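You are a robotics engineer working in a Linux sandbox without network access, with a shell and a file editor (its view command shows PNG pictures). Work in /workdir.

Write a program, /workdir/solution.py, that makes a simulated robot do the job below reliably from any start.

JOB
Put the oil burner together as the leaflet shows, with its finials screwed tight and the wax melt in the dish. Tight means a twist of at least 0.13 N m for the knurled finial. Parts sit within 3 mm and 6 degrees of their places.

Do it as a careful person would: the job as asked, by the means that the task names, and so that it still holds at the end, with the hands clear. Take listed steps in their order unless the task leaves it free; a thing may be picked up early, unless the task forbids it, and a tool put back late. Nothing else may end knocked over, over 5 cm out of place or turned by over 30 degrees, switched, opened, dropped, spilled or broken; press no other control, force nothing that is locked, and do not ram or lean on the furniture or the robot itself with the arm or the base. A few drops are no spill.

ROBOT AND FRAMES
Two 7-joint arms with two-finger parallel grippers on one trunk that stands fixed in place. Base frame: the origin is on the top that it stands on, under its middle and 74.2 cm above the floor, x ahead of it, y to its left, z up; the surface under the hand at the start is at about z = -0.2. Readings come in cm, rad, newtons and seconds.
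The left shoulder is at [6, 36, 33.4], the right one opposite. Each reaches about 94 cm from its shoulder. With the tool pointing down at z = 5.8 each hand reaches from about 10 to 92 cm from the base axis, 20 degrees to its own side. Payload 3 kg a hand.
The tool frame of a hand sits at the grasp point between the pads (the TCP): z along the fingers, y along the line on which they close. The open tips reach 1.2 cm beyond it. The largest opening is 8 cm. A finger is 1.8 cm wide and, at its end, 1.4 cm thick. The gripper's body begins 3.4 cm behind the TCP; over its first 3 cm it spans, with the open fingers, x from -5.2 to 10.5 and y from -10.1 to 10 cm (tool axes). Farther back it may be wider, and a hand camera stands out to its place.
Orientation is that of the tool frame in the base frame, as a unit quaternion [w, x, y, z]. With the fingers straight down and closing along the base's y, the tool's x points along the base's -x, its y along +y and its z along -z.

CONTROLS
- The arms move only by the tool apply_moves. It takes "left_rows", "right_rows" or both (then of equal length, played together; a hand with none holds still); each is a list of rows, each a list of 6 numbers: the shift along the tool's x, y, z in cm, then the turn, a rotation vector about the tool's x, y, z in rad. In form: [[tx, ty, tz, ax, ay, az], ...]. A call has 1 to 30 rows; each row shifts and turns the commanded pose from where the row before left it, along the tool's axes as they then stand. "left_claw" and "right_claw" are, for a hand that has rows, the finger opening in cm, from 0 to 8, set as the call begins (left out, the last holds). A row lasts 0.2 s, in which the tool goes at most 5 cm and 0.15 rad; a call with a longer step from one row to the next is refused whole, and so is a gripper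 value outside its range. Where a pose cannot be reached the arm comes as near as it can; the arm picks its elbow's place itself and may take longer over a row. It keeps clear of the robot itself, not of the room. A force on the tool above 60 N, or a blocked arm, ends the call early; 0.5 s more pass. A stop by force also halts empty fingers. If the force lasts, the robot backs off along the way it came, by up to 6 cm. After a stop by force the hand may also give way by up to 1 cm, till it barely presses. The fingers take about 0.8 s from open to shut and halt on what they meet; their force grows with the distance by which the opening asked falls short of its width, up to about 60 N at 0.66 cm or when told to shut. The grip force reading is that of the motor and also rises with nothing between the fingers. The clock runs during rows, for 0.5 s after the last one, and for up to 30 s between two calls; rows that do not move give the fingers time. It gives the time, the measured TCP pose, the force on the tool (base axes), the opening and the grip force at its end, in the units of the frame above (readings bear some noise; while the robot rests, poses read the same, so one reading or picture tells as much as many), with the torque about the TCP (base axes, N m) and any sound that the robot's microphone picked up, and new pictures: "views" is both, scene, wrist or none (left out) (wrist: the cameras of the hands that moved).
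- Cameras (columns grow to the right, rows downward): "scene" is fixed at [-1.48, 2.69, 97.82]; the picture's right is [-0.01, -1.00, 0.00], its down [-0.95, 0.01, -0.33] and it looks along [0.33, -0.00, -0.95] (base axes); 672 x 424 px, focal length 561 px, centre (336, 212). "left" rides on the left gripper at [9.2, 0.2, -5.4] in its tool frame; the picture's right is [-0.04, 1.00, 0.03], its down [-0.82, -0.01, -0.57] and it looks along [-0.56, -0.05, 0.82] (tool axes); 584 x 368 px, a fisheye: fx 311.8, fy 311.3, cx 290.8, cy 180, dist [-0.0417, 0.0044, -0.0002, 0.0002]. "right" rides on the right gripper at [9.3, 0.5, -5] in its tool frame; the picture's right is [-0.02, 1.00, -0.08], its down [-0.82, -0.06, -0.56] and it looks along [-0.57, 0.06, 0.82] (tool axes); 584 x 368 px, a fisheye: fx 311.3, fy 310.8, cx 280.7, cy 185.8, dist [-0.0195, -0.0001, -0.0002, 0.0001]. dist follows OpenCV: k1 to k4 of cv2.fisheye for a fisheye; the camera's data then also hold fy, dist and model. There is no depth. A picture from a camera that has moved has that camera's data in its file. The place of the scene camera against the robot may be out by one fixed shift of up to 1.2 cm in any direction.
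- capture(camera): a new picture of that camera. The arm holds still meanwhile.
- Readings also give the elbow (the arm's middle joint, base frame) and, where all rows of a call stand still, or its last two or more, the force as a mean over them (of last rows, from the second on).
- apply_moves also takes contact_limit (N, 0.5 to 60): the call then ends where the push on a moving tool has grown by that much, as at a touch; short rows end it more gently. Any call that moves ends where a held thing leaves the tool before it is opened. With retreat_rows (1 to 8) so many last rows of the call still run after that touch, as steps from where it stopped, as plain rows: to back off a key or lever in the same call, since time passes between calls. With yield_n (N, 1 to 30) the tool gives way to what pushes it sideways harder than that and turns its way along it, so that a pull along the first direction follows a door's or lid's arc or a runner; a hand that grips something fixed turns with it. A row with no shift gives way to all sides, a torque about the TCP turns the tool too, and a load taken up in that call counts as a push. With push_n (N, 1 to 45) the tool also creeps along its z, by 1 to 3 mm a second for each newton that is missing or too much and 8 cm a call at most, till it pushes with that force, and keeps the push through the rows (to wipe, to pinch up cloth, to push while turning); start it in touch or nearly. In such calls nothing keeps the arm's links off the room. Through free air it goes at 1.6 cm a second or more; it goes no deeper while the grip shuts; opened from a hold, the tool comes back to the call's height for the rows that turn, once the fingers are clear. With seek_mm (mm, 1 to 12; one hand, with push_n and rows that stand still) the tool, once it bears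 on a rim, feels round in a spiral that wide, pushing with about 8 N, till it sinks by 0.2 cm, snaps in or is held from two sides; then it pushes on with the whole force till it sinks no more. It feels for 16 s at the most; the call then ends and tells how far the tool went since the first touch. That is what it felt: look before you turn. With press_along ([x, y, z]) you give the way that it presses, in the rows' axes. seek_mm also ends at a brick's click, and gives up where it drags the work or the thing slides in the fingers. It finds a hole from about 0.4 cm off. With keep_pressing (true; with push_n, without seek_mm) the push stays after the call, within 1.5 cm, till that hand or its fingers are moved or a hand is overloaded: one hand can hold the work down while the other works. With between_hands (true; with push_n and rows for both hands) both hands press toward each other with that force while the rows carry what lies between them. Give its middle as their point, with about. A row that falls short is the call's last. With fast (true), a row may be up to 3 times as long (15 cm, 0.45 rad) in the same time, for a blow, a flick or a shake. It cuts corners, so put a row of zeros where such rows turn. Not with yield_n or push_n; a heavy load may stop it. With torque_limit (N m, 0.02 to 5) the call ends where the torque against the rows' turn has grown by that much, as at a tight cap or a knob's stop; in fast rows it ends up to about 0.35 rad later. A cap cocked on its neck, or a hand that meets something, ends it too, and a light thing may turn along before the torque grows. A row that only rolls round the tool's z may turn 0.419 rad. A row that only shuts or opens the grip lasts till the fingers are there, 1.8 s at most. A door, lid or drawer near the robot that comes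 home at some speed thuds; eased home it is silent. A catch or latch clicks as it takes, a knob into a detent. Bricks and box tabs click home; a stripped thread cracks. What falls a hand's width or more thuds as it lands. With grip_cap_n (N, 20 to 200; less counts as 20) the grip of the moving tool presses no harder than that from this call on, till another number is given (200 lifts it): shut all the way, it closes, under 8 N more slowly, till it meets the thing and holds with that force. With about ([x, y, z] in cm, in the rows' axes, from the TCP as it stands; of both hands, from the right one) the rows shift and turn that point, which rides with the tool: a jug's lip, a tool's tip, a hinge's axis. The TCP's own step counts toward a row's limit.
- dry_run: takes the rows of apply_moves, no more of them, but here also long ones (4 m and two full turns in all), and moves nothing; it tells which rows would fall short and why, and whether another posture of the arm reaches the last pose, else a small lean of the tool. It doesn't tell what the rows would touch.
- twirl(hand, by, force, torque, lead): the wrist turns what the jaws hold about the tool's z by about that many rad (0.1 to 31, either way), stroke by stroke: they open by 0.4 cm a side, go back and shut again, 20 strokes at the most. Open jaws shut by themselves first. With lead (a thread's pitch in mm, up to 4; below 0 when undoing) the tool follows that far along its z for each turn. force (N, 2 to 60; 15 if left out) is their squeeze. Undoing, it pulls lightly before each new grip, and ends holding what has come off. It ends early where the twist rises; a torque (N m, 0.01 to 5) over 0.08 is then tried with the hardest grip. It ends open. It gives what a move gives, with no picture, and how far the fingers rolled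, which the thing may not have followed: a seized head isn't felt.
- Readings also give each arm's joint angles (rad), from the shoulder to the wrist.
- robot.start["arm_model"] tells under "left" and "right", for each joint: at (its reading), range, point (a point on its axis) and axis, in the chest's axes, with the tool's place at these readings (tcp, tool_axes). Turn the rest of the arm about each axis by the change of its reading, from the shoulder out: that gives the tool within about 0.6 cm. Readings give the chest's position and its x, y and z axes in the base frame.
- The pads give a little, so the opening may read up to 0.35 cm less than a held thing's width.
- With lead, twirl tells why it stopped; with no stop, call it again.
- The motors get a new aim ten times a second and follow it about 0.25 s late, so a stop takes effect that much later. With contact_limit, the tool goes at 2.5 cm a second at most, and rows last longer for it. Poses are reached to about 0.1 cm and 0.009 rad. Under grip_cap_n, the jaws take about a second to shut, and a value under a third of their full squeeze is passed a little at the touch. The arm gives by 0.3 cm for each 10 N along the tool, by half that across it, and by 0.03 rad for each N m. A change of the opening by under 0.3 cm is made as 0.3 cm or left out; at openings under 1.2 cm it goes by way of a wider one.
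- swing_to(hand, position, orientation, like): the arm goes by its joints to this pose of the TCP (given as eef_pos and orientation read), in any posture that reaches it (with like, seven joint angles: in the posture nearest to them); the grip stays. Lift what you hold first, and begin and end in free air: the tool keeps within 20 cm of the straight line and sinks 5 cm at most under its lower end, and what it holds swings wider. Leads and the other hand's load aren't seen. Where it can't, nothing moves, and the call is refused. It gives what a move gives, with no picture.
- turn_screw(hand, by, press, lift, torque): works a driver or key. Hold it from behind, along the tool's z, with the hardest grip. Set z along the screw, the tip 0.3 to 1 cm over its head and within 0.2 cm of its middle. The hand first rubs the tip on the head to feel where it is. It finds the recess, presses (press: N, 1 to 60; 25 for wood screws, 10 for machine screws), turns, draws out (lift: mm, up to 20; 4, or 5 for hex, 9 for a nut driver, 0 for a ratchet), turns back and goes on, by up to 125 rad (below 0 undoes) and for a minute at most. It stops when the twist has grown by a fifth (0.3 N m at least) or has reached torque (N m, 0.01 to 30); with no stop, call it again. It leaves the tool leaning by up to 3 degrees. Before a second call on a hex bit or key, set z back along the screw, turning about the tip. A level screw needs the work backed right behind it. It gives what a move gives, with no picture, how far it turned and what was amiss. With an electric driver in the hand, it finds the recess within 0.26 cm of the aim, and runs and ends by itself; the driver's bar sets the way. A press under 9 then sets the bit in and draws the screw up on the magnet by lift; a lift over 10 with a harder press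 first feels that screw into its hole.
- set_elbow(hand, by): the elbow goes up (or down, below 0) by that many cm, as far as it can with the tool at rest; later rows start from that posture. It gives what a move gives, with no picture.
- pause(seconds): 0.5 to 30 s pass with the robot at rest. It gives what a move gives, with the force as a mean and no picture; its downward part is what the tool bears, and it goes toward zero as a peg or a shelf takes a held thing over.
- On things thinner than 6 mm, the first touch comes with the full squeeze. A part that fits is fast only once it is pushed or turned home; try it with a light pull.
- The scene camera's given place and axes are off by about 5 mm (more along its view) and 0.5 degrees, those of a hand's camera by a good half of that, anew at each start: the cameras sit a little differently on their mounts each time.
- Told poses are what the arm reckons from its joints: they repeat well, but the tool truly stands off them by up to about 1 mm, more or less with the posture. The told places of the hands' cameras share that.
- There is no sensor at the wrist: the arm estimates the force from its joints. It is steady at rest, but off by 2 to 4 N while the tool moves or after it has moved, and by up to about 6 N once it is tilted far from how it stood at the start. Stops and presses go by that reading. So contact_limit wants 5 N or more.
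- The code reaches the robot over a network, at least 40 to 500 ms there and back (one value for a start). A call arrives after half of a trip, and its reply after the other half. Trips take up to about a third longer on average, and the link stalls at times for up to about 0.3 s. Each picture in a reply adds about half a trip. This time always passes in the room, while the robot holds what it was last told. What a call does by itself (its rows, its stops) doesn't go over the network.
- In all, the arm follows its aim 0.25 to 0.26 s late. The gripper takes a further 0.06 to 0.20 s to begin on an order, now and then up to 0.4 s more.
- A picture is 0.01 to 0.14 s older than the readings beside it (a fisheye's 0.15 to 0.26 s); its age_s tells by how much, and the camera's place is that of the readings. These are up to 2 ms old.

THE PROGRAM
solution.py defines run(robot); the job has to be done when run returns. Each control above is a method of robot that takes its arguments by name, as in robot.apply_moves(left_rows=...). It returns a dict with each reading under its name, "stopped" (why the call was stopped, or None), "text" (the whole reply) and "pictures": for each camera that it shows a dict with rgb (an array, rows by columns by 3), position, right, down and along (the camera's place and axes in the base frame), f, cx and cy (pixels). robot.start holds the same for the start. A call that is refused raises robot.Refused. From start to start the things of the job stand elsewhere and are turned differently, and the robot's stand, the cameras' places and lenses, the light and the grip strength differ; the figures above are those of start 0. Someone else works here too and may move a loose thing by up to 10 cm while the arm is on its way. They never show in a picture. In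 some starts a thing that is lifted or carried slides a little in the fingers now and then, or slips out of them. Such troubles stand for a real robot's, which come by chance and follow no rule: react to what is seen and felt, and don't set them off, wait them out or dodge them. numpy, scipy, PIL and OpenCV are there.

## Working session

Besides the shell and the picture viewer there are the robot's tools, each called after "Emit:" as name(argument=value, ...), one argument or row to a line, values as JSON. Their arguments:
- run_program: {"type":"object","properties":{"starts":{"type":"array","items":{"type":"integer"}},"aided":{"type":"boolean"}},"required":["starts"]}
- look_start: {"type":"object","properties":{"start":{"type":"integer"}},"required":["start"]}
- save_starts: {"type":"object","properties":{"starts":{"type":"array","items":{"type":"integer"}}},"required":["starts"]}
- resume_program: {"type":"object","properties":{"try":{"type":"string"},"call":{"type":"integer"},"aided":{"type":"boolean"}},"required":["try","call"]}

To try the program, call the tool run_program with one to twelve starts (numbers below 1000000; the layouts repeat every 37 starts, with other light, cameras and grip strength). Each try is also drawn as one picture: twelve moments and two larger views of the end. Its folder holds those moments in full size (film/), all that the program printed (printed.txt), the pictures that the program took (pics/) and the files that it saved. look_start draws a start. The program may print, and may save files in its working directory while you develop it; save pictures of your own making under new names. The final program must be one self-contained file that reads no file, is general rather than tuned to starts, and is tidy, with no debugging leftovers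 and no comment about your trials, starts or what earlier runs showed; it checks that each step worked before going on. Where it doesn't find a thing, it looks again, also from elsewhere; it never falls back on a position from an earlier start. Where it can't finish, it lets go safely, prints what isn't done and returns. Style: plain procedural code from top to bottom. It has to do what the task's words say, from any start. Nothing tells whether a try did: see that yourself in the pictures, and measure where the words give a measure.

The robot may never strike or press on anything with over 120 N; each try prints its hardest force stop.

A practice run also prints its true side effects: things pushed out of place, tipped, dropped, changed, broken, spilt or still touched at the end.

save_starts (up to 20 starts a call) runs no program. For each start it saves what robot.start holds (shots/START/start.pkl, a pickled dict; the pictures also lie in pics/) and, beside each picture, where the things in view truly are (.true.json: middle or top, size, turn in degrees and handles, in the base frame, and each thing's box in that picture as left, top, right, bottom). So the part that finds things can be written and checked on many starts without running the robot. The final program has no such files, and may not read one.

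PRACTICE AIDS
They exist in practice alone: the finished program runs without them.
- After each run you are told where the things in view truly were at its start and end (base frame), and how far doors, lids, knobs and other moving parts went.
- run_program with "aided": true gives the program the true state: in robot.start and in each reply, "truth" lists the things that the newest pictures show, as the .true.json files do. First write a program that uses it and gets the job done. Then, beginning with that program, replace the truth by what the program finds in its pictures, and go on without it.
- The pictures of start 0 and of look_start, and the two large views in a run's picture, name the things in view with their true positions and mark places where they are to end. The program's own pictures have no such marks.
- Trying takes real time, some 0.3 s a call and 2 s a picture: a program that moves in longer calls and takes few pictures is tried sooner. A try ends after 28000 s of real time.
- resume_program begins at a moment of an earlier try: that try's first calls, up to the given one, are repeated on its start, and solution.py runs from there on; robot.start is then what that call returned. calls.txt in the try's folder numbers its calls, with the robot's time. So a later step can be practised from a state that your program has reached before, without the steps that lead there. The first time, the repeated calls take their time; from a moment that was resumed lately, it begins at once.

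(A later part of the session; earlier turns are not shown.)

Emit:
run_program(
  starts=[174,121,123,126,128,129,140],
  aided=true,
)

```text
start 174: the program ran to its end; ended at 1334 s after 1101 calls; force stops 0; side effects: none; picture: runs/042_start174/film.png
truly, at the start (base frame, cm): candle cup middle [16.9, 7.7, 0.8], turned -151.0 degrees; pink tea light middle [12.5, -5.9, 0.7], turned -114.0 degrees; glass wind shield middle [40.1, 7.3, 3.3], turned 89.0 degrees; brass dish ring middle [36.4, 22.4, 1.9], turned -89.0 degrees; wooden column middle [26.1, 15.8, 4.2], turned 69.0 degrees; wooden column middle [25.8, 21.0, 4.2], turned -56.0 degrees; wooden column middle [26.7, 24.8, 4.2], turned -122.0 degrees; ceramic dish middle [11.5, -22.6, 0.9], turned 75.0 degrees; lavender wax melt middle [26.3, -22.7, 1.6], turned -28.0 degrees; knurled finial middle [39.6, -9.5, 1.8], turned -23.0 degrees; knurled finial middle [42.6, -4.1, 1.8], turned -106.0 degrees; knurled finial middle [32.7, -17.3, 1.8], turned 85.0 degrees; oil burner leaflet middle [57.3, 1.7, 13.2], turned -90.0 degrees; green work board middle [31.8, 3.5, 1.0], turned -90.0 degrees; marble burner base middle [28.5, 3.5, 5.6], turned -90.0 degrees; blue t-shirt middle [43.3, 50.4, 2.7], its own corners (two of the hem, then the upper outer ends) [[37.0, 52.2, 0.1], [39.9, 43.5, 0.1], [42.9, 40.8, 0.0], [39.0, 58.6, 0.0]], the middle of its top edge [53.3, 48.3, 0.1], 20% lying open
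truly, at the end (base frame, cm): candle cup middle [29.1, 2.5, 3.1], turned 29.0 degrees; pink tea light middle [29.1, 2.5, 4.0], turned -125.0 degrees; glass wind shield middle [29.1, 2.5, 4.8], turned 127.0 degrees; brass dish ring middle [30.1, 2.5, 9.4], turned -90.0 degrees; wooden column middle [33.5, 2.5, 5.7], turned 80.0 degrees; wooden column middle [27.0, 6.3, 5.7], turned -34.0 degrees; wooden column middle [27.0, -1.3, 5.7], turned -173.0 degrees; ceramic dish middle [11.5, -22.6, 0.9], turned 75.0 degrees; lavender wax melt middle [27.2, -23.7, 1.6], turned -28.0 degrees; knurled finial middle [27.0, 6.3, 10.6], turned -116.0 degrees; knurled finial middle [33.5, 2.5, 10.6], turned 136.0 degrees; knurled finial middle [26.9, -1.3, 10.6], turned -89.0 degrees; marble burner base middle [29.1, 2.5, 5.6], turned -90.0 degrees; green work board middle [32.4, 2.5, 1.0], turned -90.0 degrees; oil burner leaflet middle [57.3, 1.7, 13.2], turned -90.0 degrees; blue t-shirt middle [43.3, 50.4, 2.7], its own corners (two of the hem, then the upper outer ends) [[37.0, 52.2, 0.1], [39.9, 43.5, 0.1], [42.9, 40.8, 0.0], [39.0, 58.6, 0.0]], the middle of its top edge [53.3, 48.3, 0.1], 20% lying open
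-0.01/17 0.06/18 0.01/17 0.32/16 ok
-0.12/18 0.02/17 -0.01/15 0.39/15 ok
finial: the finial does not go home
-0.04/17 -0.07/17 0.08/17 0.55/11 ok 0.64/7 0.40/3 0.28/2 0.26/2 0.22/1 0.22/2 0.30/1 0.29/2
Stopped: enough. Not done: dish, melt
fitted 10 clock 1333.7 cpu 55

start 121: the program ran to its end; ended at 1169 s after 823 calls; force stops 0; side effects: none; picture: runs/042_start121/film.png
truly, at the start (base frame, cm): candle cup middle [14.9, 6.6, 0.7], turned -163.0 degrees; pink tea light middle [19.5, -18.0, 1.1], turned 157.0 degrees; glass wind shield middle [31.4, -8.7, 2.9], turned 64.0 degrees; brass dish ring middle [33.2, 23.2, 1.4], turned -87.0 degrees; wooden column middle [21.3, 16.8, 3.9], turned 137.0 degrees; wooden column middle [19.3, 23.3, 3.9], turned 164.0 degrees; wooden column middle [19.5, 27.9, 3.9], turned -112.0 degrees; ceramic dish middle [40.8, -28.0, 0.9], turned -176.0 degrees; lavender wax melt middle [24.1, -35.4, 0.2], turned 169.0 degrees; knurled finial middle [38.8, -3.0, 1.3], turned 103.0 degrees; knurled finial middle [41.3, -21.7, 1.3], turned -43.0 degrees; knurled finial middle [39.2, -6.3, 1.3], turned -4.0 degrees; oil burner leaflet middle [55.3, 4.4, 12.6], turned -92.0 degrees; blue t-shirt middle [39.9, 50.6, 2.1], its own corners (two of the hem, then the upper outer ends) [[33.6, 52.3, -0.5], [36.6, 43.6, -0.5], [39.6, 40.9, -0.6], [35.5, 58.8, -0.6]], the middle of its top edge [49.9, 48.6, -0.5], 20% lying open; spray bottle trigger middle [62.3, -29.9, 21.9], turned to -0.0 degrees (shut 0.0, open 20.0); green work board middle [28.9, 3.6, 0.5], turned -89.0 degrees
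truly, at the end (base frame, cm): candle cup middle [25.4, 3.6, 2.7], turned -177.0 degrees; pink tea light middle [25.3, 3.6, 3.7], turned 147.0 degrees; glass wind shield middle [25.4, 3.6, 4.5], turned 53.0 degrees; brass dish ring middle [26.4, 3.6, 9.4], turned -90.0 degrees; wooden column middle [30.1, 3.6, 5.5], turned 137.0 degrees; wooden column middle [23.1, 7.6, 5.5], turned 153.0 degrees; wooden column middle [23.1, -0.4, 5.5], turned -42.0 degrees; ceramic dish middle [40.8, -28.2, 0.9], turned -176.0 degrees; knurled finial middle [23.1, -0.4, 10.6], turned 145.0 degrees; knurled finial middle [30.0, 3.6, 10.6], turned 4.0 degrees; knurled finial middle [23.1, 7.6, 10.6], turned 12.0 degrees; marble burner base middle [25.4, 3.6, 5.4], turned -90.0 degrees; green work board middle [28.8, 3.6, 0.5], turned -90.0 degrees; oil burner leaflet middle [55.3, 4.4, 12.6], turned -92.0 degrees; blue t-shirt middle [39.9, 50.6, 2.1], its own corners (two of the hem, then the upper outer ends) [[33.6, 52.3, -0.5], [36.6, 43.6, -0.5], [39.6, 40.9, -0.6], [35.5, 58.8, -0.6]], the middle of its top edge [49.9, 48.6, -0.5], 20% lying open
truly, parts that move: spray bottle trigger turns from 0 (shut) to 20 (open) degrees: -0 at the start, -0 to -0 on the way, -0 at the end
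0.29/9 ok
0.32/9 ok
-0.07/17 0.32/11 ok 0.39/8 0.56/8 0.69/8 0.75/9 0.68/6 0.51/3 0.42/2 0.28/1
Stopped: enough. Not done: dish, melt
fitted 10 clock 1169.0 cpu 50

start 123: the program ran to its end; ended at 1252 s after 1012 calls; force stops 0; side effects: none; picture: runs/042_start123/film.png
truly, at the start (base frame, cm): candle cup middle [14.6, -14.9, 0.6], turned -28.0 degrees; pink tea light middle [16.7, 9.3, 0.5], turned -106.0 degrees; glass wind shield middle [32.8, -33.1, 2.3], turned -160.0 degrees; brass dish ring middle [38.0, 20.6, 1.7], turned -79.0 degrees; wooden column middle [25.1, 15.6, 4.1], turned 140.0 degrees; wooden column middle [27.6, 20.7, 4.1], turned 9.0 degrees; wooden column middle [25.5, 22.3, 4.1], turned 69.0 degrees; ceramic dish middle [42.6, -11.2, 1.6], turned 16.0 degrees; lavender wax melt middle [24.4, -33.9, 0.6], turned -35.0 degrees; knurled finial middle [51.7, -23.3, 0.8], turned 146.0 degrees; knurled finial middle [41.6, -31.6, 0.8], turned -78.0 degrees; knurled finial middle [40.9, -23.5, 1.6], turned -100.0 degrees; oil burner leaflet middle [58.8, 2.1, 13.0], turned -90.0 degrees; clothes peg jaw middle [86.5, -25.6, 11.3], turned to -0.0 degrees (shut 0.0, open 21.0); clothes peg middle [87.1, -26.4, 11.3], turned -138.0 degrees; deodorant can middle [53.1, -42.8, 8.0], turned 49.0 degrees
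truly, at the end (base frame, cm): pink tea light middle [29.8, 1.7, 3.9], turned 74.0 degrees; glass wind shield middle [29.9, 1.7, 4.7], turned -162.0 degrees; brass dish ring middle [30.8, 1.7, 9.3], turned -91.0 degrees; wooden column middle [34.3, 1.6, 5.6], turned -179.0 degrees; wooden column middle [27.8, 5.5, 5.6], turned -12.0 degrees; wooden column middle [27.7, -2.1, 5.6], turned 37.0 degrees; ceramic dish middle [42.6, -11.2, 1.6], turned 16.0 degrees; lavender wax melt middle [24.4, -33.9, 0.6], turned -35.0 degrees; knurled finial middle [27.6, -2.1, 10.5], turned 179.0 degrees; knurled finial middle [27.8, 5.5, 10.5], turned -86.0 degrees; knurled finial middle [34.3, 1.6, 10.5], turned -168.0 degrees; marble burner base middle [29.9, 1.7, 5.5], turned -91.0 degrees; green work board middle [33.2, 1.6, 0.8], turned -91.0 degrees; oil burner leaflet middle [58.8, 2.1, 13.0], turned -90.0 degrees; blue t-shirt middle [45.1, 48.5, 2.5], its own corners (two of the hem, then the upper outer ends) [[38.8, 50.3, -0.1], [41.6, 41.6, -0.1], [44.6, 38.8, -0.2], [40.8, 56.7, -0.2]], the middle of its top edge [55.1, 46.3, -0.1], 20% lying open
truly, parts that move: clothes peg jaw turns from 0 (shut) to 21 (open) degrees: -0 at the start, -0 to -0 on the way, -0 at the end; clothes peg jaw turns from 0 (shut) to 21 (open) degrees: -0 at the start, -0 to -0 on the way, -0 at the end; clothes peg jaw turns from 0 (shut) to 21 (open) degrees: -0 at the start, -0 to -0 on the way, -0 at the end
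-0.01/16 0.03/18 -0.04/17 0.39/10 ok
-0.01/17 -0.02/18 0.02/16 0.38/13 ok
-0.01/18 -0.07/17 0.29/13 ok 0.48/15 0.50/7 0.32/3 0.22/1 0.21/1 0.22/2 0.22/1 0.29/2
Stopped: enough. Not done: dish, melt
fitted 10 clock 1251.5 cpu 49

start 126: the program ran to its end; ended at 1203 s after 904 calls; force stops 0; side effects: none; picture: runs/042_start126/film.png
truly, at the start (base frame, cm): candle cup middle [26.6, -27.8, 1.3], turned 96.0 degrees; pink tea light middle [14.1, -19.8, 0.4], turned 178.0 degrees; glass wind shield middle [40.1, -48.2, 2.2], turned -38.0 degrees; brass dish ring middle [39.2, 10.5, 1.6], turned 97.0 degrees; wooden column middle [26.3, 4.6, 4.0], turned 54.0 degrees; wooden column middle [26.3, 11.6, 4.0], turned -78.0 degrees; wooden column middle [27.9, 14.4, 4.0], turned -16.0 degrees; ceramic dish middle [16.6, -46.4, 0.5], turned 78.0 degrees; lavender wax melt middle [35.1, -26.5, 1.3], turned 97.0 degrees; knurled finial middle [42.7, -23.8, 1.5], turned -110.0 degrees; knurled finial middle [44.1, -18.9, 1.5], turned 132.0 degrees; knurled finial middle [40.2, -36.1, 1.5], turned 77.0 degrees; oil burner leaflet middle [59.6, -12.3, 12.8], turned -90.0 degrees; wrapped toilet roll middle [60.6, -49.9, 4.5], turned 132.0 degrees; green work board middle [33.0, -8.8, 0.6], turned -93.0 degrees; marble burner base middle [29.6, -8.7, 5.5], turned -93.0 degrees
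truly, at the end (base frame, cm): candle cup middle [29.6, -8.6, 2.8], turned 149.0 degrees; pink tea light middle [29.7, -8.6, 3.9], turned 95.0 degrees; glass wind shield middle [29.5, -8.6, 4.6], turned 8.0 degrees; brass dish ring middle [29.1, -9.4, 9.4], turned 147.0 degrees; wooden column middle [34.2, -8.8, 5.6], turned -20.0 degrees; wooden column middle [27.1, -12.4, 5.6], turned -131.0 degrees; wooden column middle [27.5, -4.5, 5.6], turned -111.0 degrees; ceramic dish middle [16.6, -46.4, 0.5], turned 78.0 degrees; lavender wax melt middle [35.0, -26.5, 1.3], turned 97.0 degrees; knurled finial middle [27.5, -4.5, 10.7], turned 1.0 degrees; knurled finial middle [27.1, -12.4, 10.7], turned -131.0 degrees; knurled finial middle [34.2, -8.9, 10.7], turned 170.0 degrees; marble burner base middle [29.6, -8.6, 5.5], turned -93.0 degrees; green work board middle [33.0, -8.8, 0.6], turned -93.0 degrees; spray bottle trigger middle [28.2, 44.2, 22.0], turned to -0.0 degrees (shut 0.0, open 20.0); oil burner leaflet middle [59.6, -12.3, 12.8], turned -90.0 degrees
truly, parts that move: spray bottle trigger turns from 0 (shut) to 20 (open) degrees: -0 at the start, -0 to -0 on the way, -0 at the end
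0.13/16 0.25/9 ok
0.02/17 0.29/6 ok
0.04/17 -0.04/17 0.40/9 ok 0.37/3 0.27/3 0.28/3 0.34/3 0.37/3 0.58/5 0.64/5 0.63/5
Stopped: enough. Not done: dish, melt
fitted 10 clock 1203.4 cpu 49

start 128: the program ran to its end; ended at 1968 s after 1320 calls; force stops 0; side effects: none; picture: runs/042_start128/film.png
truly, at the start (base frame, cm): candle cup middle [12.0, 8.6, 0.7], turned 92.0 degrees; pink tea light middle [19.7, -7.8, 1.3], turned 78.0 degrees; glass wind shield middle [47.9, -22.8, 2.4], turned -28.0 degrees; brass dish ring middle [35.9, 34.2, 1.8], turned -109.0 degrees; wooden column middle [24.2, 27.3, 4.2], turned 74.0 degrees; wooden column middle [23.3, 33.7, 4.2], turned -142.0 degrees; wooden column middle [22.1, 36.8, 4.2], turned 141.0 degrees; ceramic dish middle [32.5, -10.9, 1.7], turned -123.0 degrees; lavender wax melt middle [37.0, -22.5, 0.7], turned -2.0 degrees; knurled finial middle [18.4, -22.0, 0.9], turned 74.0 degrees; knurled finial middle [33.2, 2.7, 1.7], turned 35.0 degrees; knurled finial middle [38.4, 7.6, 1.7], turned 88.0 degrees; deodorant can middle [23.6, 58.9, 8.2], turned 65.0 degrees; oil burner leaflet middle [56.0, 19.1, 13.2], turned -91.0 degrees; blue t-shirt middle [41.4, 62.4, 2.7], its own corners (two of the hem, then the upper outer ends) [[35.0, 63.9, 0.1], [38.2, 55.3, 0.1], [41.3, 52.7, 0.0], [36.6, 70.4, 0.0]], the middle of its top edge [51.4, 60.7, 0.1], 20% lying open; cleanser dispenser middle [62.0, -17.3, 8.8], turned 36.0 degrees
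truly, at the end (base frame, cm): candle cup middle [28.5, 15.1, 3.0], turned 54.0 degrees; pink tea light middle [28.6, 15.1, 4.0], turned 97.0 degrees; glass wind shield middle [28.5, 15.1, 4.8], turned 73.0 degrees; brass dish ring middle [29.4, 15.1, 9.3], turned -88.0 degrees; wooden column middle [32.8, 15.2, 5.7], turned 0.0 degrees; wooden column middle [26.1, 18.8, 5.7], turned 176.0 degrees; wooden column middle [26.4, 11.2, 5.7], turned -148.0 degrees; ceramic dish middle [32.5, -10.8, 1.7], turned -123.0 degrees; lavender wax melt middle [37.0, -22.5, 0.7], turned -2.0 degrees; knurled finial middle [26.4, 11.2, 10.6], turned 71.0 degrees; knurled finial middle [26.1, 18.7, 10.6], turned 28.0 degrees; knurled finial middle [32.8, 15.2, 10.6], turned 57.0 degrees; marble burner base middle [28.5, 15.0, 5.6], turned -88.0 degrees; green work board middle [31.7, 15.2, 1.0], turned -88.0 degrees; blue t-shirt middle [41.4, 62.4, 2.7], its own corners (two of the hem, then the upper outer ends) [[35.0, 63.9, 0.1], [38.2, 55.3, 0.1], [41.3, 52.7, 0.0], [36.6, 70.4, 0.0]], the middle of its top edge [51.4, 60.7, 0.1], 20% lying open; oil burner leaflet middle [56.0, 19.1, 13.2], turned -91.0 degrees
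truly, parts that move: clothes peg jaw turns from 0 (shut) to 21 (open) degrees: -0 at the start, -0 to -0 on the way, -0 at the end
finial: the finial does not come tight
0.00/0 0.01/2 0.05/1 0.10/2 0.08/4 0.17/1 0.14/2 0.17/5 0.20/3 0.18/2 0.25/2 ok
-0.00/5 0.14/7 0.30/6 ok
0.21/5 -0.04/1 0.21/2 ok 0.24/5 0.16/2 0.13/1 -0.04/1 0.02/1 0.15/0 0.03/0 -0.04/0
Stopped: enough. Not done: dish, melt
fitted 10 clock 1967.8 cpu 68

start 129: the program ran to its end; ended at 1542 s after 915 calls; force stops 0; side effects: none; picture: runs/042_start129/film.png
truly, at the start (base frame, cm): candle cup middle [31.6, -21.1, 1.5], turned -94.0 degrees; pink tea light middle [14.5, 13.4, 0.6], turned -163.0 degrees; glass wind shield middle [39.8, -11.2, 3.3], turned -41.0 degrees; brass dish ring middle [36.3, 23.8, 1.8], turned 89.0 degrees; wooden column middle [24.3, 17.1, 4.2], turned -65.0 degrees; wooden column middle [25.7, 21.4, 4.2], turned -135.0 degrees; wooden column middle [23.4, 29.3, 4.2], turned -52.0 degrees; ceramic dish middle [20.7, -21.7, 1.6], turned 67.0 degrees; lavender wax melt middle [43.6, -16.6, 1.5], turned -22.0 degrees; knurled finial middle [27.7, -34.4, 0.8], turned 50.0 degrees; knurled finial middle [47.2, -2.4, 0.7], turned -107.0 degrees; knurled finial middle [18.4, -34.3, 0.8], turned -30.0 degrees; wrapped toilet roll middle [51.5, -37.5, 4.8], turned -162.0 degrees; oil burner leaflet middle [58.2, 5.6, 13.1], turned -85.0 degrees; sealed shampoo bottle middle [32.8, -46.8, 7.6], turned 150.0 degrees; green work board middle [31.9, 4.5, 0.9], turned -88.0 degrees
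truly, at the end (base frame, cm): candle cup middle [28.6, 4.5, 3.0], turned -111.0 degrees; pink tea light middle [28.6, 4.6, 4.0], turned 139.0 degrees; glass wind shield middle [28.6, 4.5, 4.8], turned -29.0 degrees; brass dish ring middle [28.1, 5.4, 9.5], turned 32.0 degrees; wooden column middle [33.1, 4.6, 5.7], turned -86.0 degrees; wooden column middle [26.3, 8.3, 5.7], turned 120.0 degrees; wooden column middle [26.5, 0.6, 5.7], turned -11.0 degrees; ceramic dish middle [20.7, -21.6, 1.6], turned 67.0 degrees; lavender wax melt middle [43.5, -16.6, 1.5], turned -22.0 degrees; knurled finial middle [33.1, 4.6, 10.7], turned -18.0 degrees; knurled finial middle [26.5, 0.6, 10.7], turned 98.0 degrees; knurled finial middle [26.3, 8.3, 10.7], turned -49.0 degrees; marble burner base middle [28.6, 4.5, 5.6], turned -89.0 degrees; green work board middle [31.9, 4.6, 0.9], turned -88.0 degrees; oil burner leaflet middle [58.2, 5.6, 13.1], turned -85.0 degrees; blue t-shirt middle [41.7, 51.8, 2.6], its own corners (two of the hem, then the upper outer ends) [[35.4, 53.4, 0.0], [38.5, 44.8, 0.0], [41.7, 42.2, -0.1], [37.0, 59.9, -0.1]], the middle of its top edge [51.8, 50.1, 0.0], 20% lying open
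0.10/5 0.14/1 0.39/9 ok
finial: the arm does not reach the finial this way
0.19/5 0.21/4 ok
0.23/7 ok 0.35/8 0.42/6 0.25/3 0.18/1 0.14/1 0.07/1 0.18/0 0.09/0
Stopped: enough. Not done: dish, melt
fitted 10 clock 1542.2 cpu 62

start 140: the program ran to its end; ended at 1253 s after 1019 calls; force stops 0; side effects: none; picture: runs/042_start140/film.png
truly, at the start (base frame, cm): candle cup middle [19.1, -12.5, 0.8], turned -17.0 degrees; glass wind shield middle [29.6, -15.9, 2.5], turned -143.0 degrees; brass dish ring middle [34.9, 24.8, 1.1], turned 85.0 degrees; wooden column middle [23.4, 20.1, 3.5], turned 129.0 degrees; wooden column middle [21.2, 25.6, 3.5], turned -178.0 degrees; wooden column middle [24.9, 30.7, 3.5], turned 94.0 degrees; ceramic dish middle [18.2, -32.0, 0.1], turned 141.0 degrees; lavender wax melt middle [42.0, -22.1, 0.0], turned -178.0 degrees; knurled finial middle [28.6, -11.0, 1.0], turned -53.0 degrees; knurled finial middle [26.6, -30.4, 0.1], turned 139.0 degrees; knurled finial middle [34.5, -0.1, 1.0], turned -130.0 degrees; oil burner leaflet middle [53.9, 6.5, 12.4], turned -93.0 degrees; clothes peg jaw middle [79.4, -28.9, 10.7], turned to -0.0 degrees (shut 0.0, open 21.0); clothes peg middle [78.8, -29.5, 10.6], turned 137.0 degrees; deodorant can middle [56.0, -32.5, 7.4], turned -165.0 degrees; blue t-shirt middle [43.8, 52.1, 1.9], its own corners (two of the hem, then the upper outer ends) [[37.7, 54.4, -0.7], [39.7, 45.5, -0.7], [42.5, 42.5, -0.8], [40.1, 60.7, -0.8]], the middle of its top edge [53.5, 49.1, -0.7], 20% lying open
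truly, at the end (base frame, cm): candle cup middle [24.9, 6.7, 2.3], turned -53.0 degrees; pink tea light middle [24.9, 6.8, 3.3], turned 112.0 degrees; glass wind shield middle [24.9, 6.8, 4.0], turned -179.0 degrees; brass dish ring middle [24.4, 6.0, 8.6], turned 144.0 degrees; wooden column middle [29.3, 6.3, 5.0], turned 153.0 degrees; wooden column middle [23.1, 10.7, 5.0], turned 126.0 degrees; wooden column middle [22.3, 3.2, 5.0], turned 30.0 degrees; lavender wax melt middle [42.0, -22.1, 0.0], turned -178.0 degrees; knurled finial middle [29.3, 6.3, 9.9], turned -47.0 degrees; knurled finial middle [22.3, 3.2, 9.9], turned -173.0 degrees; knurled finial middle [23.1, 10.7, 9.9], turned -133.0 degrees; marble burner base middle [24.9, 6.7, 4.9], turned -96.0 degrees; green work board middle [28.2, 6.4, 0.2], turned -95.0 degrees; oil burner leaflet middle [53.9, 6.5, 12.4], turned -93.0 degrees; blue t-shirt middle [43.8, 52.1, 1.9], its own corners (two of the hem, then the upper outer ends) [[37.7, 54.4, -0.7], [39.7, 45.5, -0.7], [42.5, 42.5, -0.8], [40.1, 60.7, -0.8]], the middle of its top edge [53.5, 49.1, -0.7], 20% lying open
truly, parts that move: clothes peg jaw turns from 0 (shut) to 21 (open) degrees: -0 at the start, -0 to -0 on the way, -0 at the end
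-0.01/16 -0.02/17 0.09/17 0.10/7 0.24/9 ok
-0.00/17 0.09/17 0.08/17 0.23/7 ok
-0.06/17 -0.01/17 0.41/16 ok 0.26/4 0.14/1 0.20/1 0.01/0 0.12/1 0.20/1 0.15/1 0.05/1
Stopped: enough. Not done: dish, melt
fitted 10 clock 1253.0 cpu 49
```

```bash
cd /workdir; ls; cat dev/build.sh; wc -l src/*; grep -n "^def " src/j_task.py
```

```text
dev
pics
runs
shots
solution.py
src
start0
v
#!/bin/bash
cd /workdir; if [ "$1" = final ]; then cat src/[a-z]_*.py > solution.py; else cat src/[a-z]_*.py dev/hooks.py | sed 's/seated=True)/seated=True, seen=fit)/; s/best = changed(choice, cost=cost)/best = changed(choice, cost=cost, room=room)/' > solution.py; fi
python3 -c "import ast;ast.parse(open('solution.py').read())"; wc -l solution.py
   74 src/a_head.py
   66 src/b_geom.py
   68 src/c_view.py
  208 src/d_fit.py
  168 src/e_find.py
  162 src/f_room.py
   67 src/g_arm.py
  178 src/h_move.py
  194 src/i_plan.py
  525 src/j_task.py
 1710 total
5:def clear_the_stage(job):
17:def survey(job):
33:def measure_base(job, views):
50:def find_base(job):
61:def is_new(job, part, but=None):
68:def take_stock(job, views):
86:def missing(job, name):
90:def past(view, part):
96:def follow_base(job, views):
116:def sight(job, view, part):
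130:def close_in(job, part):
163:def push_free(job, part):
177:def draw_back(job):
187:def take_hold(job, part, grasp):
201:def square_up(job):
218:def easiest(job, name):
228:def check_grip(job):
255:def lower(job, height, mouth):
272:def let_go(job, rise):
282:def set_aside(job):
302:def seat_of(job, step):
308:def feel_round(job):
315:def put_home(job, step):
353:def see_seat(job, step, proud=0.0):
378:def roll_to(job, angle, **options):
386:def tighten(job, p):
404:def screw_down(job, step):
432:def back_out(job):
441:def fetch(job, name):
462:def try_step(job, step):
484:def do_step(job, step):
500:def leave(job):
511:def run(robot):
```

```bash
cd /workdir; cat src/a_head.py; cat dev/stress.py; cat dev/lg.sh
```

```text
"""Put the oil burner together with the right arm and its hand camera.

Lengths are in cm and, unless a name says otherwise, in the base frame.
A part's own frame sits in the middle of its foot, with z along its axis.
"""
from contextlib import suppress
from types import SimpleNamespace as Record

import cv2
import numpy as np
from scipy import ndimage
from scipy.optimize import least_squares
from scipy.spatial.transform import Rotation

X, Y, Z = np.eye(3)

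# Nominal sizes; the common scale of the kit is measured on its base.
BOARD_HALF, BOARD_THICK, BOARD_AHEAD = np.array([12.5, 29.8]), 0.85, 3.37
PLATE_HALF, PLATE_THICK = 6.0, 1.5
GALLERY_RADIUS, GALLERY_HEIGHT, GALLERY_WIRE = 2.77, 0.35, 0.2
ROD_CIRCLE, ROD_RADIUS, ROD_HEIGHT = 4.53, 0.27, 8.56
LUG_RADIUS, HOLE_RADIUS, FERRULE = 1.06, 0.385, 0.58
RAIL_HEIGHT, RAILS_ASIDE, RAILS_APART = 1.0, 19.2, 6.0
LEAFLET_HALF, LEAFLET_HEIGHT, LEAFLET_LEAN, LEAFLET_PLAN = 21.0, 26.5, np.radians(27), -12.7

# The hand in the tool frame: palm, back block, camera, camera stalk, the palm's root and the flange.
PAD_TIP, WRIST_BEHIND = 1.2, 21.0
HAND_BODY = [[(-1.85, -10.1, -10), (1.85, 10.1, -3.4)], [(-5.3, -1.8, -10), (-1.8, 1.8, -4.6)],
             [(7, -2.4, -11), (10.8, 2.6, -6)], [(0, -1.6, -12), (9, 1.6, -9.2)],
             [(-2.9, -8, -11.8), (2.9, 8, -8.5)], [(-5, -5, -17), (5, 5, -10)]]
BOX_POINTS = np.array([(x, y, z) for x in (-1, 1) for y in (-1, 0, 1) for z in (-1, 1)])
GRIP_FORCE = 25
HOVER = 6.5
BERTHS = (2.5, 1.7, 0.9)  # how far to keep from other things; the smaller ones only where a part is hemmed in

# A part's body is a cylinder of this radius from low to high; top and bore are the radii of its upper rim.
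# The pads take it at the height hold. Its colour lies about hue, from the saturation vivid on.
FIELDS = "radius top bore low high height hold hue vivid count".split()
KINDS = {name: Record(**dict(zip(FIELDS, values))) for name, values in {
    "cup":       (2.10, 2.09, 1.89, 0.95, 1.70, 1.70, 1.40, -70, 0.50, 1),
    "tea light": (1.78, 1.77, 0.00, 0.00, 1.60, 1.60, 1.50, 14, 0.22, 1),
    "shield":    (2.53, 2.53, 2.27, 0.00, 5.30, 5.30, 4.10, None, 0.20, 1),
    "column":    (0.74, 0.77, 0.32, 0.00, 7.20, 7.20, 5.70, (-10, -42, -70), 0.30, 3),
    "ring":      (3.62, 3.62, 2.38, 0.00, 0.40, 0.40, 0.05, -72, 0.45, 1),
    "finial":    (0.98, 0.88, 0.00, 0.00, 1.20, 2.13, 0.90, -70, 0.55, 3),
    "dish":      (2.78, 2.77, 2.47, 0.85, 2.03, 2.03, 1.60, 172, 0.25, 1),
    "melt":      (1.51, 1.39, 0.00, 0.00, 1.77, 1.77, 1.55, 61, 0.35, 1),
}.items()}
TUBES = ("shield", "column")  # these are alike at both ends, and may fall over

# Pitches of the hand, in degrees, with which each part can be set on its seat. Between the rods the hand
# has to lean a little toward the camera's side.
PITCHES = {"cup": [-10], "tea light": [-10], "shield": [-10], "column": range(-30, 31, 5), "ring": [0],
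           "finial": range(-20, 21, 5), "dish": [-10, 0], "melt": [-10, 0, 10]}

# The leaflet's steps: the part, its rod (None in the middle), and the heights over the plate at which its
# foot first meets something and at which it is home.
STEPS = ([("cup", None, 0.55, 0.0), ("tea light", None, 1.7, 1.1), ("shield", None, 2.7, 0.0)]
         + [("column", rod, ROD_HEIGHT, 0.0) for rod in range(3)] + [("ring", None, ROD_HEIGHT, 7.2)]
         + [("finial", rod, ROD_HEIGHT, 7.6) for rod in range(3)]
         + [("dish", None, 7.6, 6.95), ("melt", None, 9.0, 8.1)])
HOME_WITHIN = 0.25
THREAD, LEAD = 0.5, 0.1  # how far a finial runs down its rod, in all and in one turn
TIGHT = 0.21  # N m: the 0.13 that the job asks for, and a margin for the error of the reading

SURE = 0.42  # the rating from which a sighting counts
TABLE_AREA = (3, -56), (60, 50)
LEFT_PARK = [0.44, -0.3, -1.15, 2.1, -0.28, 1.2, 0.0]  # joint angles
SURVEYS = [[(47, -10, 0), (47, -38, 0), (27, -38, 0), (27, -10, 0), (27, 20, 0), (47, 20, 0)],
           [(38, 22, 20), (22, 4, 40), (26, -20, 40), (36, -42, -30), (46, -26, -20), (42, 4, -20)]]


class Setback(Exception):
    """A step went wrong and has to be taken up afresh."""

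# ---- DEV stress test of the thread
_tighten = tighten
def _yaw(job, p):
    play(job, [np.zeros(6)], views="wrist")
    return ([t['yaw'] for t in job.now['truth'] if 'finial' in t['name'] and flat(t['centre'] - p) < 1] + [np.nan])[0]
_OUT = []
def _one(job, p):
    a = _yaw(job, p); n = len(_TR); t = _tighten(job, p)
    _OUT.append(f"{t:.2f}/{(a - _yaw(job, p) + 180) % 360 - 180:.0f}" + ('CRACK' if any('heard' in l for l in _TR[n:]) else ''))
    return t
def tighten(job, p):
    t = _one(job, p)
    if t > TIGHT:
        _OUT.append('ok')
        for _ in range(8 * (len(job.fitted) == 9)):
            roll_to(job, -0.8); _one(job, p)
        _print(' '.join(_OUT)); _OUT.clear()
    return t
_do_step = do_step
def do_step(job, step):
    if len(job.fitted) >= 10: raise Setback('enough')
    _do_step(job, step)
#!/bin/bash
cat /workdir/runs/$1/${2:-log}.txt | sed 's/array//g; s/np.float64//g; s/\([ \[-]\)0\./\1./g; s/  */ /g; s/\[ /[/g; s/ \]/]/g'
```

```bash
cd /workdir; sed -n 180,525p src/j_task.py
```

```text
    if flat(p - job.base.p) < 7:
        hangs = 2 if job.held is None else job.held.p[2] + 1.5
        goal = np.r_[p[:2], max(p[2], to_world(job.base, ROD_HEIGHT * Z)[2] + 1.5 + hangs)]
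        return slide(job, goal, R, 0.5, contact_limit=20)
    return slide(job, p - 5 * R[:, 2], R) if p[2] < floor_height(job, p) + 9 else None


def take_hold(job, part, grasp):
    p, R = grasp.poses[0]
    if falls_short(job, rows_through([job.aim, (p, R)], 2)):
        raise Setback(f"the arm does not reach the {part.name} this way")
    settle(job, p - (part.height - part.hold + 1) * R[:, 2], R, 0.5, contact_limit=8)
    settle(job, p, R, 0.25, within=0.45, contact_limit=8)
    held = in_hand(grasp.part, *pose(job))
    set_gap(job, 0)
    if not holds(job, part):
        raise Setback(f"the fingers missed the {part.name}")
    job.loose = [other for other in job.loose if other is not part]
    job.held = changed(held, p=held.p - to_world(held, held.hold * Z) * Y)


def square_up(job):
    """Slide a ring that only the fingertips hold square onto its rails, where the fingers get down beside them.

    Gives whether it did so and let go of the ring.
    """
    ring = in_world(job.held, *job.aim)
    _, aside, above = to_local(job.base, ring.p) - [0, RAILS_ASIDE, RAIL_HEIGHT - PLATE_THICK]
    skew = (turn_of(job.base.R.T @ ring.R)[2] + np.pi / 6) % (np.pi / 3) - np.pi / 6
    if job.held.p[2] < PAD_TIP - 0.15 or abs(above) > 0.3 or abs(aside) + abs(skew) < 0.15:
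        return False
    R = spin(Z, -skew) @ job.aim[1]
    slide(job, ring.p - aside * job.base.R[:, 1] - R @ job.held.p, R, 0.3, contact_limit=8)
    ring = let_go(job, HOVER)
    job.loose.append(changed(ring, rest=ring))
    return True


def easiest(job, name):
    """The loose part of this kind with the best grasp."""
    parts = [part for part in job.loose if part.name == name]
    if len(parts) > 1:
        parts.sort(key=lambda part: getattr(plan_grasp(job, part), "cost", np.inf))
    return parts[0]


# ---------------------------------------------------------------- putting down

def check_grip(job):
    """See how the part sits in the fingers by now; gives the view past it."""
    view, held = coloured(job, look(job), job.held.name), job.held
    own = changed(view, eye=(view.eye - view.p) @ view.R, axes=view.axes @ view.R)
    spread = [0.2, 0.03, 0.2, 0, 0.1, 0.1 * (held.name == "ring"), 0]
    touch, middle = to_world(held, held.hold * Z), middle_of(held)

    def fit_from(guess):
        return rated([own], fit_edges([own], guess, spread, (8, 5, 3, 2))[0])

    fits = []
    for aside, slid, swung in grid((0, -0.5, 0.5), (0, -0.4, 0.4, 0.8, 1.2), (0, -0.2, 0.2)).reshape(-1, 3):
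        R = spin(Y, swung)
        fits.append(fit_from(changed(held, p=touch + R @ (held.p - touch) + [aside, 0, slid], R=R @ held.R)))
        if fits[0].edges > 0.7 and fits[0].colour > 0.4:
            break
    fit = max(fits, key=lambda fit: fit.edges + fit.colour / 4 - np.linalg.norm(middle_of(fit) - middle) / 5)
    if held.name == "ring":
        fits = [fit_from(changed(fit, R=fit.R @ R)) for R in spin(Z, np.linspace(-0.3, 0.3, 11))]
        fit = max(fits, key=lambda fit: fit.rating)
    # One picture tells little of a shift along its line of sight.
    has_slid = np.linalg.norm(np.cross(middle_of(fit) - middle, unit(middle - own.eye))) > 0.15
    if fit.edges > 0.3 and (has_slid or held.name in ("ring", "column")):
        job.held = fit
    return past(view, in_world(job.held, view.p, view.R))


def lower(job, height, mouth):
    """Lower the tool by feel to this height, slowly at the height mouth; gives by how much it stays above.

    A part that only rubs is sent on for as long as it gets any farther.
    """
    above = np.inf
    for limit in (6, 7, 8, 9, 10):
        for goal, stride in ((max(mouth - 0.6, height + 0.6), 0.12), (height + 0.6, 0.3), (height - 0.5, 0.12)):
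            p, R = job.aim
            if p[2] > goal + 0.3 and slide(job, np.r_[p[:2], goal], R, stride, contact_limit=limit):
                break
        before, above = above, pose(job)[0][2] - height
        if above < HOME_WITHIN or above > before - 0.15:
            break
    return above


def let_go(job, rise):
    """Open the fingers and lift the hand by so much; gives the part where it was left."""
    p, R = job.aim
    held, job.held = job.held, None
    set_gap(job, 2 * held.radius * held.scale + 0.6)
    slide(job, p + 2 * Z, R, 0.7)
    slide(job, p + rise * Z, R)
    return in_world(held, p, R)


def set_aside(job):
    """Put the held part on a free spot of the board, upright if the grasp allows, to take it again from there."""
    tips_at = np.degrees(np.arctan2(2 * job.held.radius, job.held.height))
    leans = [lean for lean in range(-35, 36, 5) if abs(lean) < 0.85 * tips_at] + [-90, 90]
    leans += [] if job.held.name in TUBES else [-120, 120, 180]
    release = plan_release(job, free_spots(job, job.held), leans)
    travel(job, *release.poses[1])
    check_grip(job)
    p, R = plan_release(job, [release.seat], leans, like=release.poses[0][1]).poses[0]
    slide(job, p + Z, R, 0.5, contact_limit=8)
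    if lower(job, p[2], p[2]) > 1:
        raise Setback(f"the hand met something before the {job.held.name} was down")
    part = let_go(job, 4)
    if tilt(part.R) < 45:
        part = changed(part, p=release.seat.p, R=levelled(part.R))
    else:
        job.failed.append((p, R))
    job.loose.append(changed(part, rest=part))


def seat_of(job, step):
    """The step's part as it stands when it is home."""
    part = home_of(step)
    return changed(part, p=to_world(job.base, part.p), R=job.base.R, scale=job.base.scale, cost=0.0)


def feel_round(job):
    """Press down lightly and feel round in a spiral; gives whether the part was caught before that ran out."""
    began = job.now["clock"]
    play(job, [np.zeros(6)] * 2, push_n=8, seek_mm=3, press_along=(-job.aim[1][2]).tolist())
    return job.now["clock"] - began < 14


def put_home(job, step):
    """Bring the held part over its seat, lower it by feel and let go of it."""
    name, _, meets, home = step
    scale = job.base.scale
    over = (ROD_HEIGHT + (3 if name in ("dish", "melt") else 1.8) - home) * scale
    mouth = (meets - home) * scale
    short = THREAD * (name == "finial")

    def release_pose(like):
        return plan_release(job, [seat_of(job, step)], like=like).poses[0]

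    p, R = release_pose(None)
    travel(job, p + over * Z, R)
    for _ in range(3):
        follow_base(job, [check_grip(job)])
        p, R = release_pose(R)
        if pose(job)[0][2] > p[2] + mouth + 4:
            settle(job, p + over * Z, R)
            settle(job, p + (mouth + 1) * Z, R, 0.5, contact_limit=8)
            check_grip(job)
            p, R = release_pose(R)
        settle(job, p + (mouth + 0.35) * Z, R, 0.4, contact_limit=8)
        above, on_thread = lower(job, p[2] + short, p[2] + mouth), False
        if above > HOME_WITHIN:
            # The part may be home and only have slid in the fingers.
            check_grip(job)
            p, R = release_pose(R)
            above = pose(job)[0][2] - p[2] - short
        if above > (mouth - 0.3 if name in ("column", "ring") else HOME_WITHIN):
            on_thread = feel_round(job) and name == "finial"
            above = lower(job, p[2] + short, p[2] + mouth)
        if (abs(above) < HOME_WITHIN or on_thread) and flat(pose(job)[0] - p) < 0.7:
            let_go(job, max(over, HOVER))
            return
        slide(job, np.r_[job.aim[0][:2], p[2] + mouth + 1.2], R, 0.7)
    raise Setback(f"the {name} does not go home")


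def see_seat(job, step, proud=0.0):
    """The step's part as it is seen at or about its seat, or None. Seated, it stands at most this proud of home."""
    views = []
    for again in range(3):
        seat = seat_of(job, step)
        view = None if again else look(job)
        if again or np.linalg.norm(pixels(view, middle_of(seat)) - view.centre) > 100 or view.eye[2] > 32:
            yaw = yaw_of(pose(job)[1])
            travel(job, *plan_look(job, middle_of(seat), line_of_sight(yaw + (60 if yaw < 100 else -120), 30)))
            view = look(job)
        views.append(coloured(job, view, seat.name))
        follow_base(job, views)
        seat = seat_of(job, step)
        guess = changed(seat, p=seat.p + 0.7 * proud * Z)
        fit = rated(views, fit_edges(views, guess, [0.06, 0.06, 0.3] + [0.03] * 3 + [0], (5, 3, 2, 2))[0])
        off = middle_of(fit) - middle_of(seat)
        is_plain = fit.edges > (0.4 if seat.name == "finial" else 0.48)
        is_plain &= fit.colour > 0.15 or seat.name in TUBES + ("finial",)
        if is_plain and np.linalg.norm(off - np.clip(off[2], 0, proud) * Z) < HOME_WITHIN and tilt(fit.R) < 5:
            return changed(seat, seated=True)
    guesses = [snap_to_colour(views, changed(seat, p=seat.p + up * Z), 1.5) for up in (0, 0.5, 1.0)]
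    fit = max((refine(job, views, guess, True) for guess in guesses), key=lambda fit: fit.rating)
    return changed(fit, seated=False) if fit.rating > SURE else None


def roll_to(job, angle, **options):
    """Roll the wrist to this joint angle, following the thread; gives the angle that it went."""
    before = job.now["right_joint angles"][6]
    count = int(abs(angle - before) / 0.4) + 1
    play(job, [np.array([0, 0, LEAD / (2 * np.pi), 0, 0, 1]) * (angle - before) / count] * count, **options)
    return job.now["right_joint angles"][6] - before


def tighten(job, p):
    """Turn the finial on a little with a firm grip; gives the twist that it bears. The open fingers stand at p.

    Single readings scatter and are biased, so the mean of an idle stroke is taken from that of the firm one.
    """
    opening, means = job.now["right_finger_gap"], []
    for gap in (opening, 0):
        settle(job, p, down(yaw_of(pose(job)[1])))
        set_gap(job, gap, force=200)
        moments = []
        for _ in range(10):
            play(job, [[0, 0, 0, 0, 0, 0.03]])
            moments.append(job.now["right_moment"][2])
        means.append(np.mean(moments))
    set_gap(job, opening)
    return means[1] - means[0]


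def screw_down(job, step):
    """Run the finial down its rod in long strokes of the wrist with a light grip, then tighten it."""
    width = 2 * KINDS["finial"].radius * job.base.scale
    first, last = job.arms["right"].range[6] + [0.35, -0.35]
    p, R = seat_of(job, step).p + (PAD_TIP + 0.4) * Z, down(yaw_of(pose(job)[1]))
    travel(job, p + 3 * Z, R)
    set_gap(job, width + 0.9)
    settle(job, p, R, 0.4, contact_limit=8)
    turned = 0.0
    for _ in range(16):
        roll_to(job, first)
        settle(job, p, down(yaw_of(pose(job)[1])))
        set_gap(job, 0, force=20)
        if abs(job.now["right_finger_gap"] - width) > 0.4:
            raise Setback("the finial is not on its rod")
        stroke = roll_to(job, last, torque_limit=0.35)
        turned += stroke
        set_gap(job, width + 0.9)
        if stroke < 1 or turned > 2 * np.pi * THREAD * job.base.scale / LEAD:
            roll_to(job, (first + last) / 2)
            if tighten(job, p) > TIGHT:
                slide(job, p + HOVER * Z, job.aim[1], 1.5)
                return
    raise Setback("the finial does not come tight")


# ---------------------------------------------------------------- the job

def back_out(job):
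    """After a setback: draw the hand back, and set down what it still holds."""
    if job.held is None and job.now["right_finger_force"] > 5:
        set_gap(job, job.now["right_finger_gap"] + 0.9)
    draw_back(job)
    if job.held is not None:
        set_aside(job)


def fetch(job, name):
    """Take a part of this kind; gives whether the hand now holds it in a way that suits its seat."""
    if missing(job, name) and job.next is None:
        take_stock(job, survey(job))
        return False
    part, job.next = job.next or easiest(job, name), None
    grasp = close_in(job, part)
    if grasp is None:
        push_free(job, part)
        return False
    take_hold(job, part, grasp)
    if name == "ring" and square_up(job):
        return False
    if slide(job, job.aim[0] + 1.5 * Z, job.aim[1], 0.5, contact_limit=15) or draw_back(job):
        raise Setback(f"the {name} does not come free")
    if not grasp.direct:
        set_aside(job)
        job.next = job.loose[-1]
    return grasp.direct


def try_step(job, step):
    """One go at a step; gives whether its part is home."""
    name = step[0]
    if not job.carried:
        job.carried = fetch(job, name)
        if not job.carried:
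            return False
        put_home(job, step)
    part = see_seat(job, step, THREAD * (name == "finial")) if missing(job, name) else None
    if name == "finial" and part is not None and part.seated:
        screw_down(job, step)
        part = see_seat(job, step)
        if part is None or not part.seated:
            raise Setback("the finial is not down on the ring")
    job.carried = False
    if part is None:
        return False
    (job.fitted if part.seated else job.loose).append(part)
    job.next = None if part.seated else part
    return part.seated


def do_step(job, step):
    job.failed, job.berth, set_back = [], BERTHS[0], False
    for _ in range(30):
        try:
            if set_back:
                back_out(job)
            set_back = False
            if try_step(job, step):
                return
        except (Setback, job.robot.Refused) as trouble:
            print(f"{step[0]}: {trouble}")
            job.failed.append(job.chosen)
            job.berth, set_back = min(job.berth, berths(job)[0]), True
    raise Setback(f"the {step[0]} could not be fitted")


def leave(job):
    """End with empty fingers, well over the work."""
    with suppress(Setback, job.robot.Refused):
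        back_out(job)
    with suppress(Setback):
        if job.held is not None:
            lower(job, floor_height(job, pose(job)[0]), 0)
            let_go(job, HOVER)
    slide(job, *raised(job, *pose(job), 28))


def run(robot):
    job = Record(robot=robot, now={}, arms={hand: load_arm(robot.start, hand) for hand in ("left", "right")},
                 mount=np.zeros(6), surveys=0, base=None, room=None, loose=[], fitted=[], held=None,
                 next=None, carried=False, failed=[], berth=BERTHS[0])
    noted(job, robot.start)
    try:
        clear_the_stage(job)
        find_base(job)
        for step in STEPS:
            do_step(job, step)
            job.base.built += 1
    except (Setback, robot.Refused) as trouble:
        print(f"Stopped: {trouble}. Not done: " + ", ".join(step[0] for step in STEPS[len(job.fitted):]))
    if job.base is not None:
        leave(job)
```

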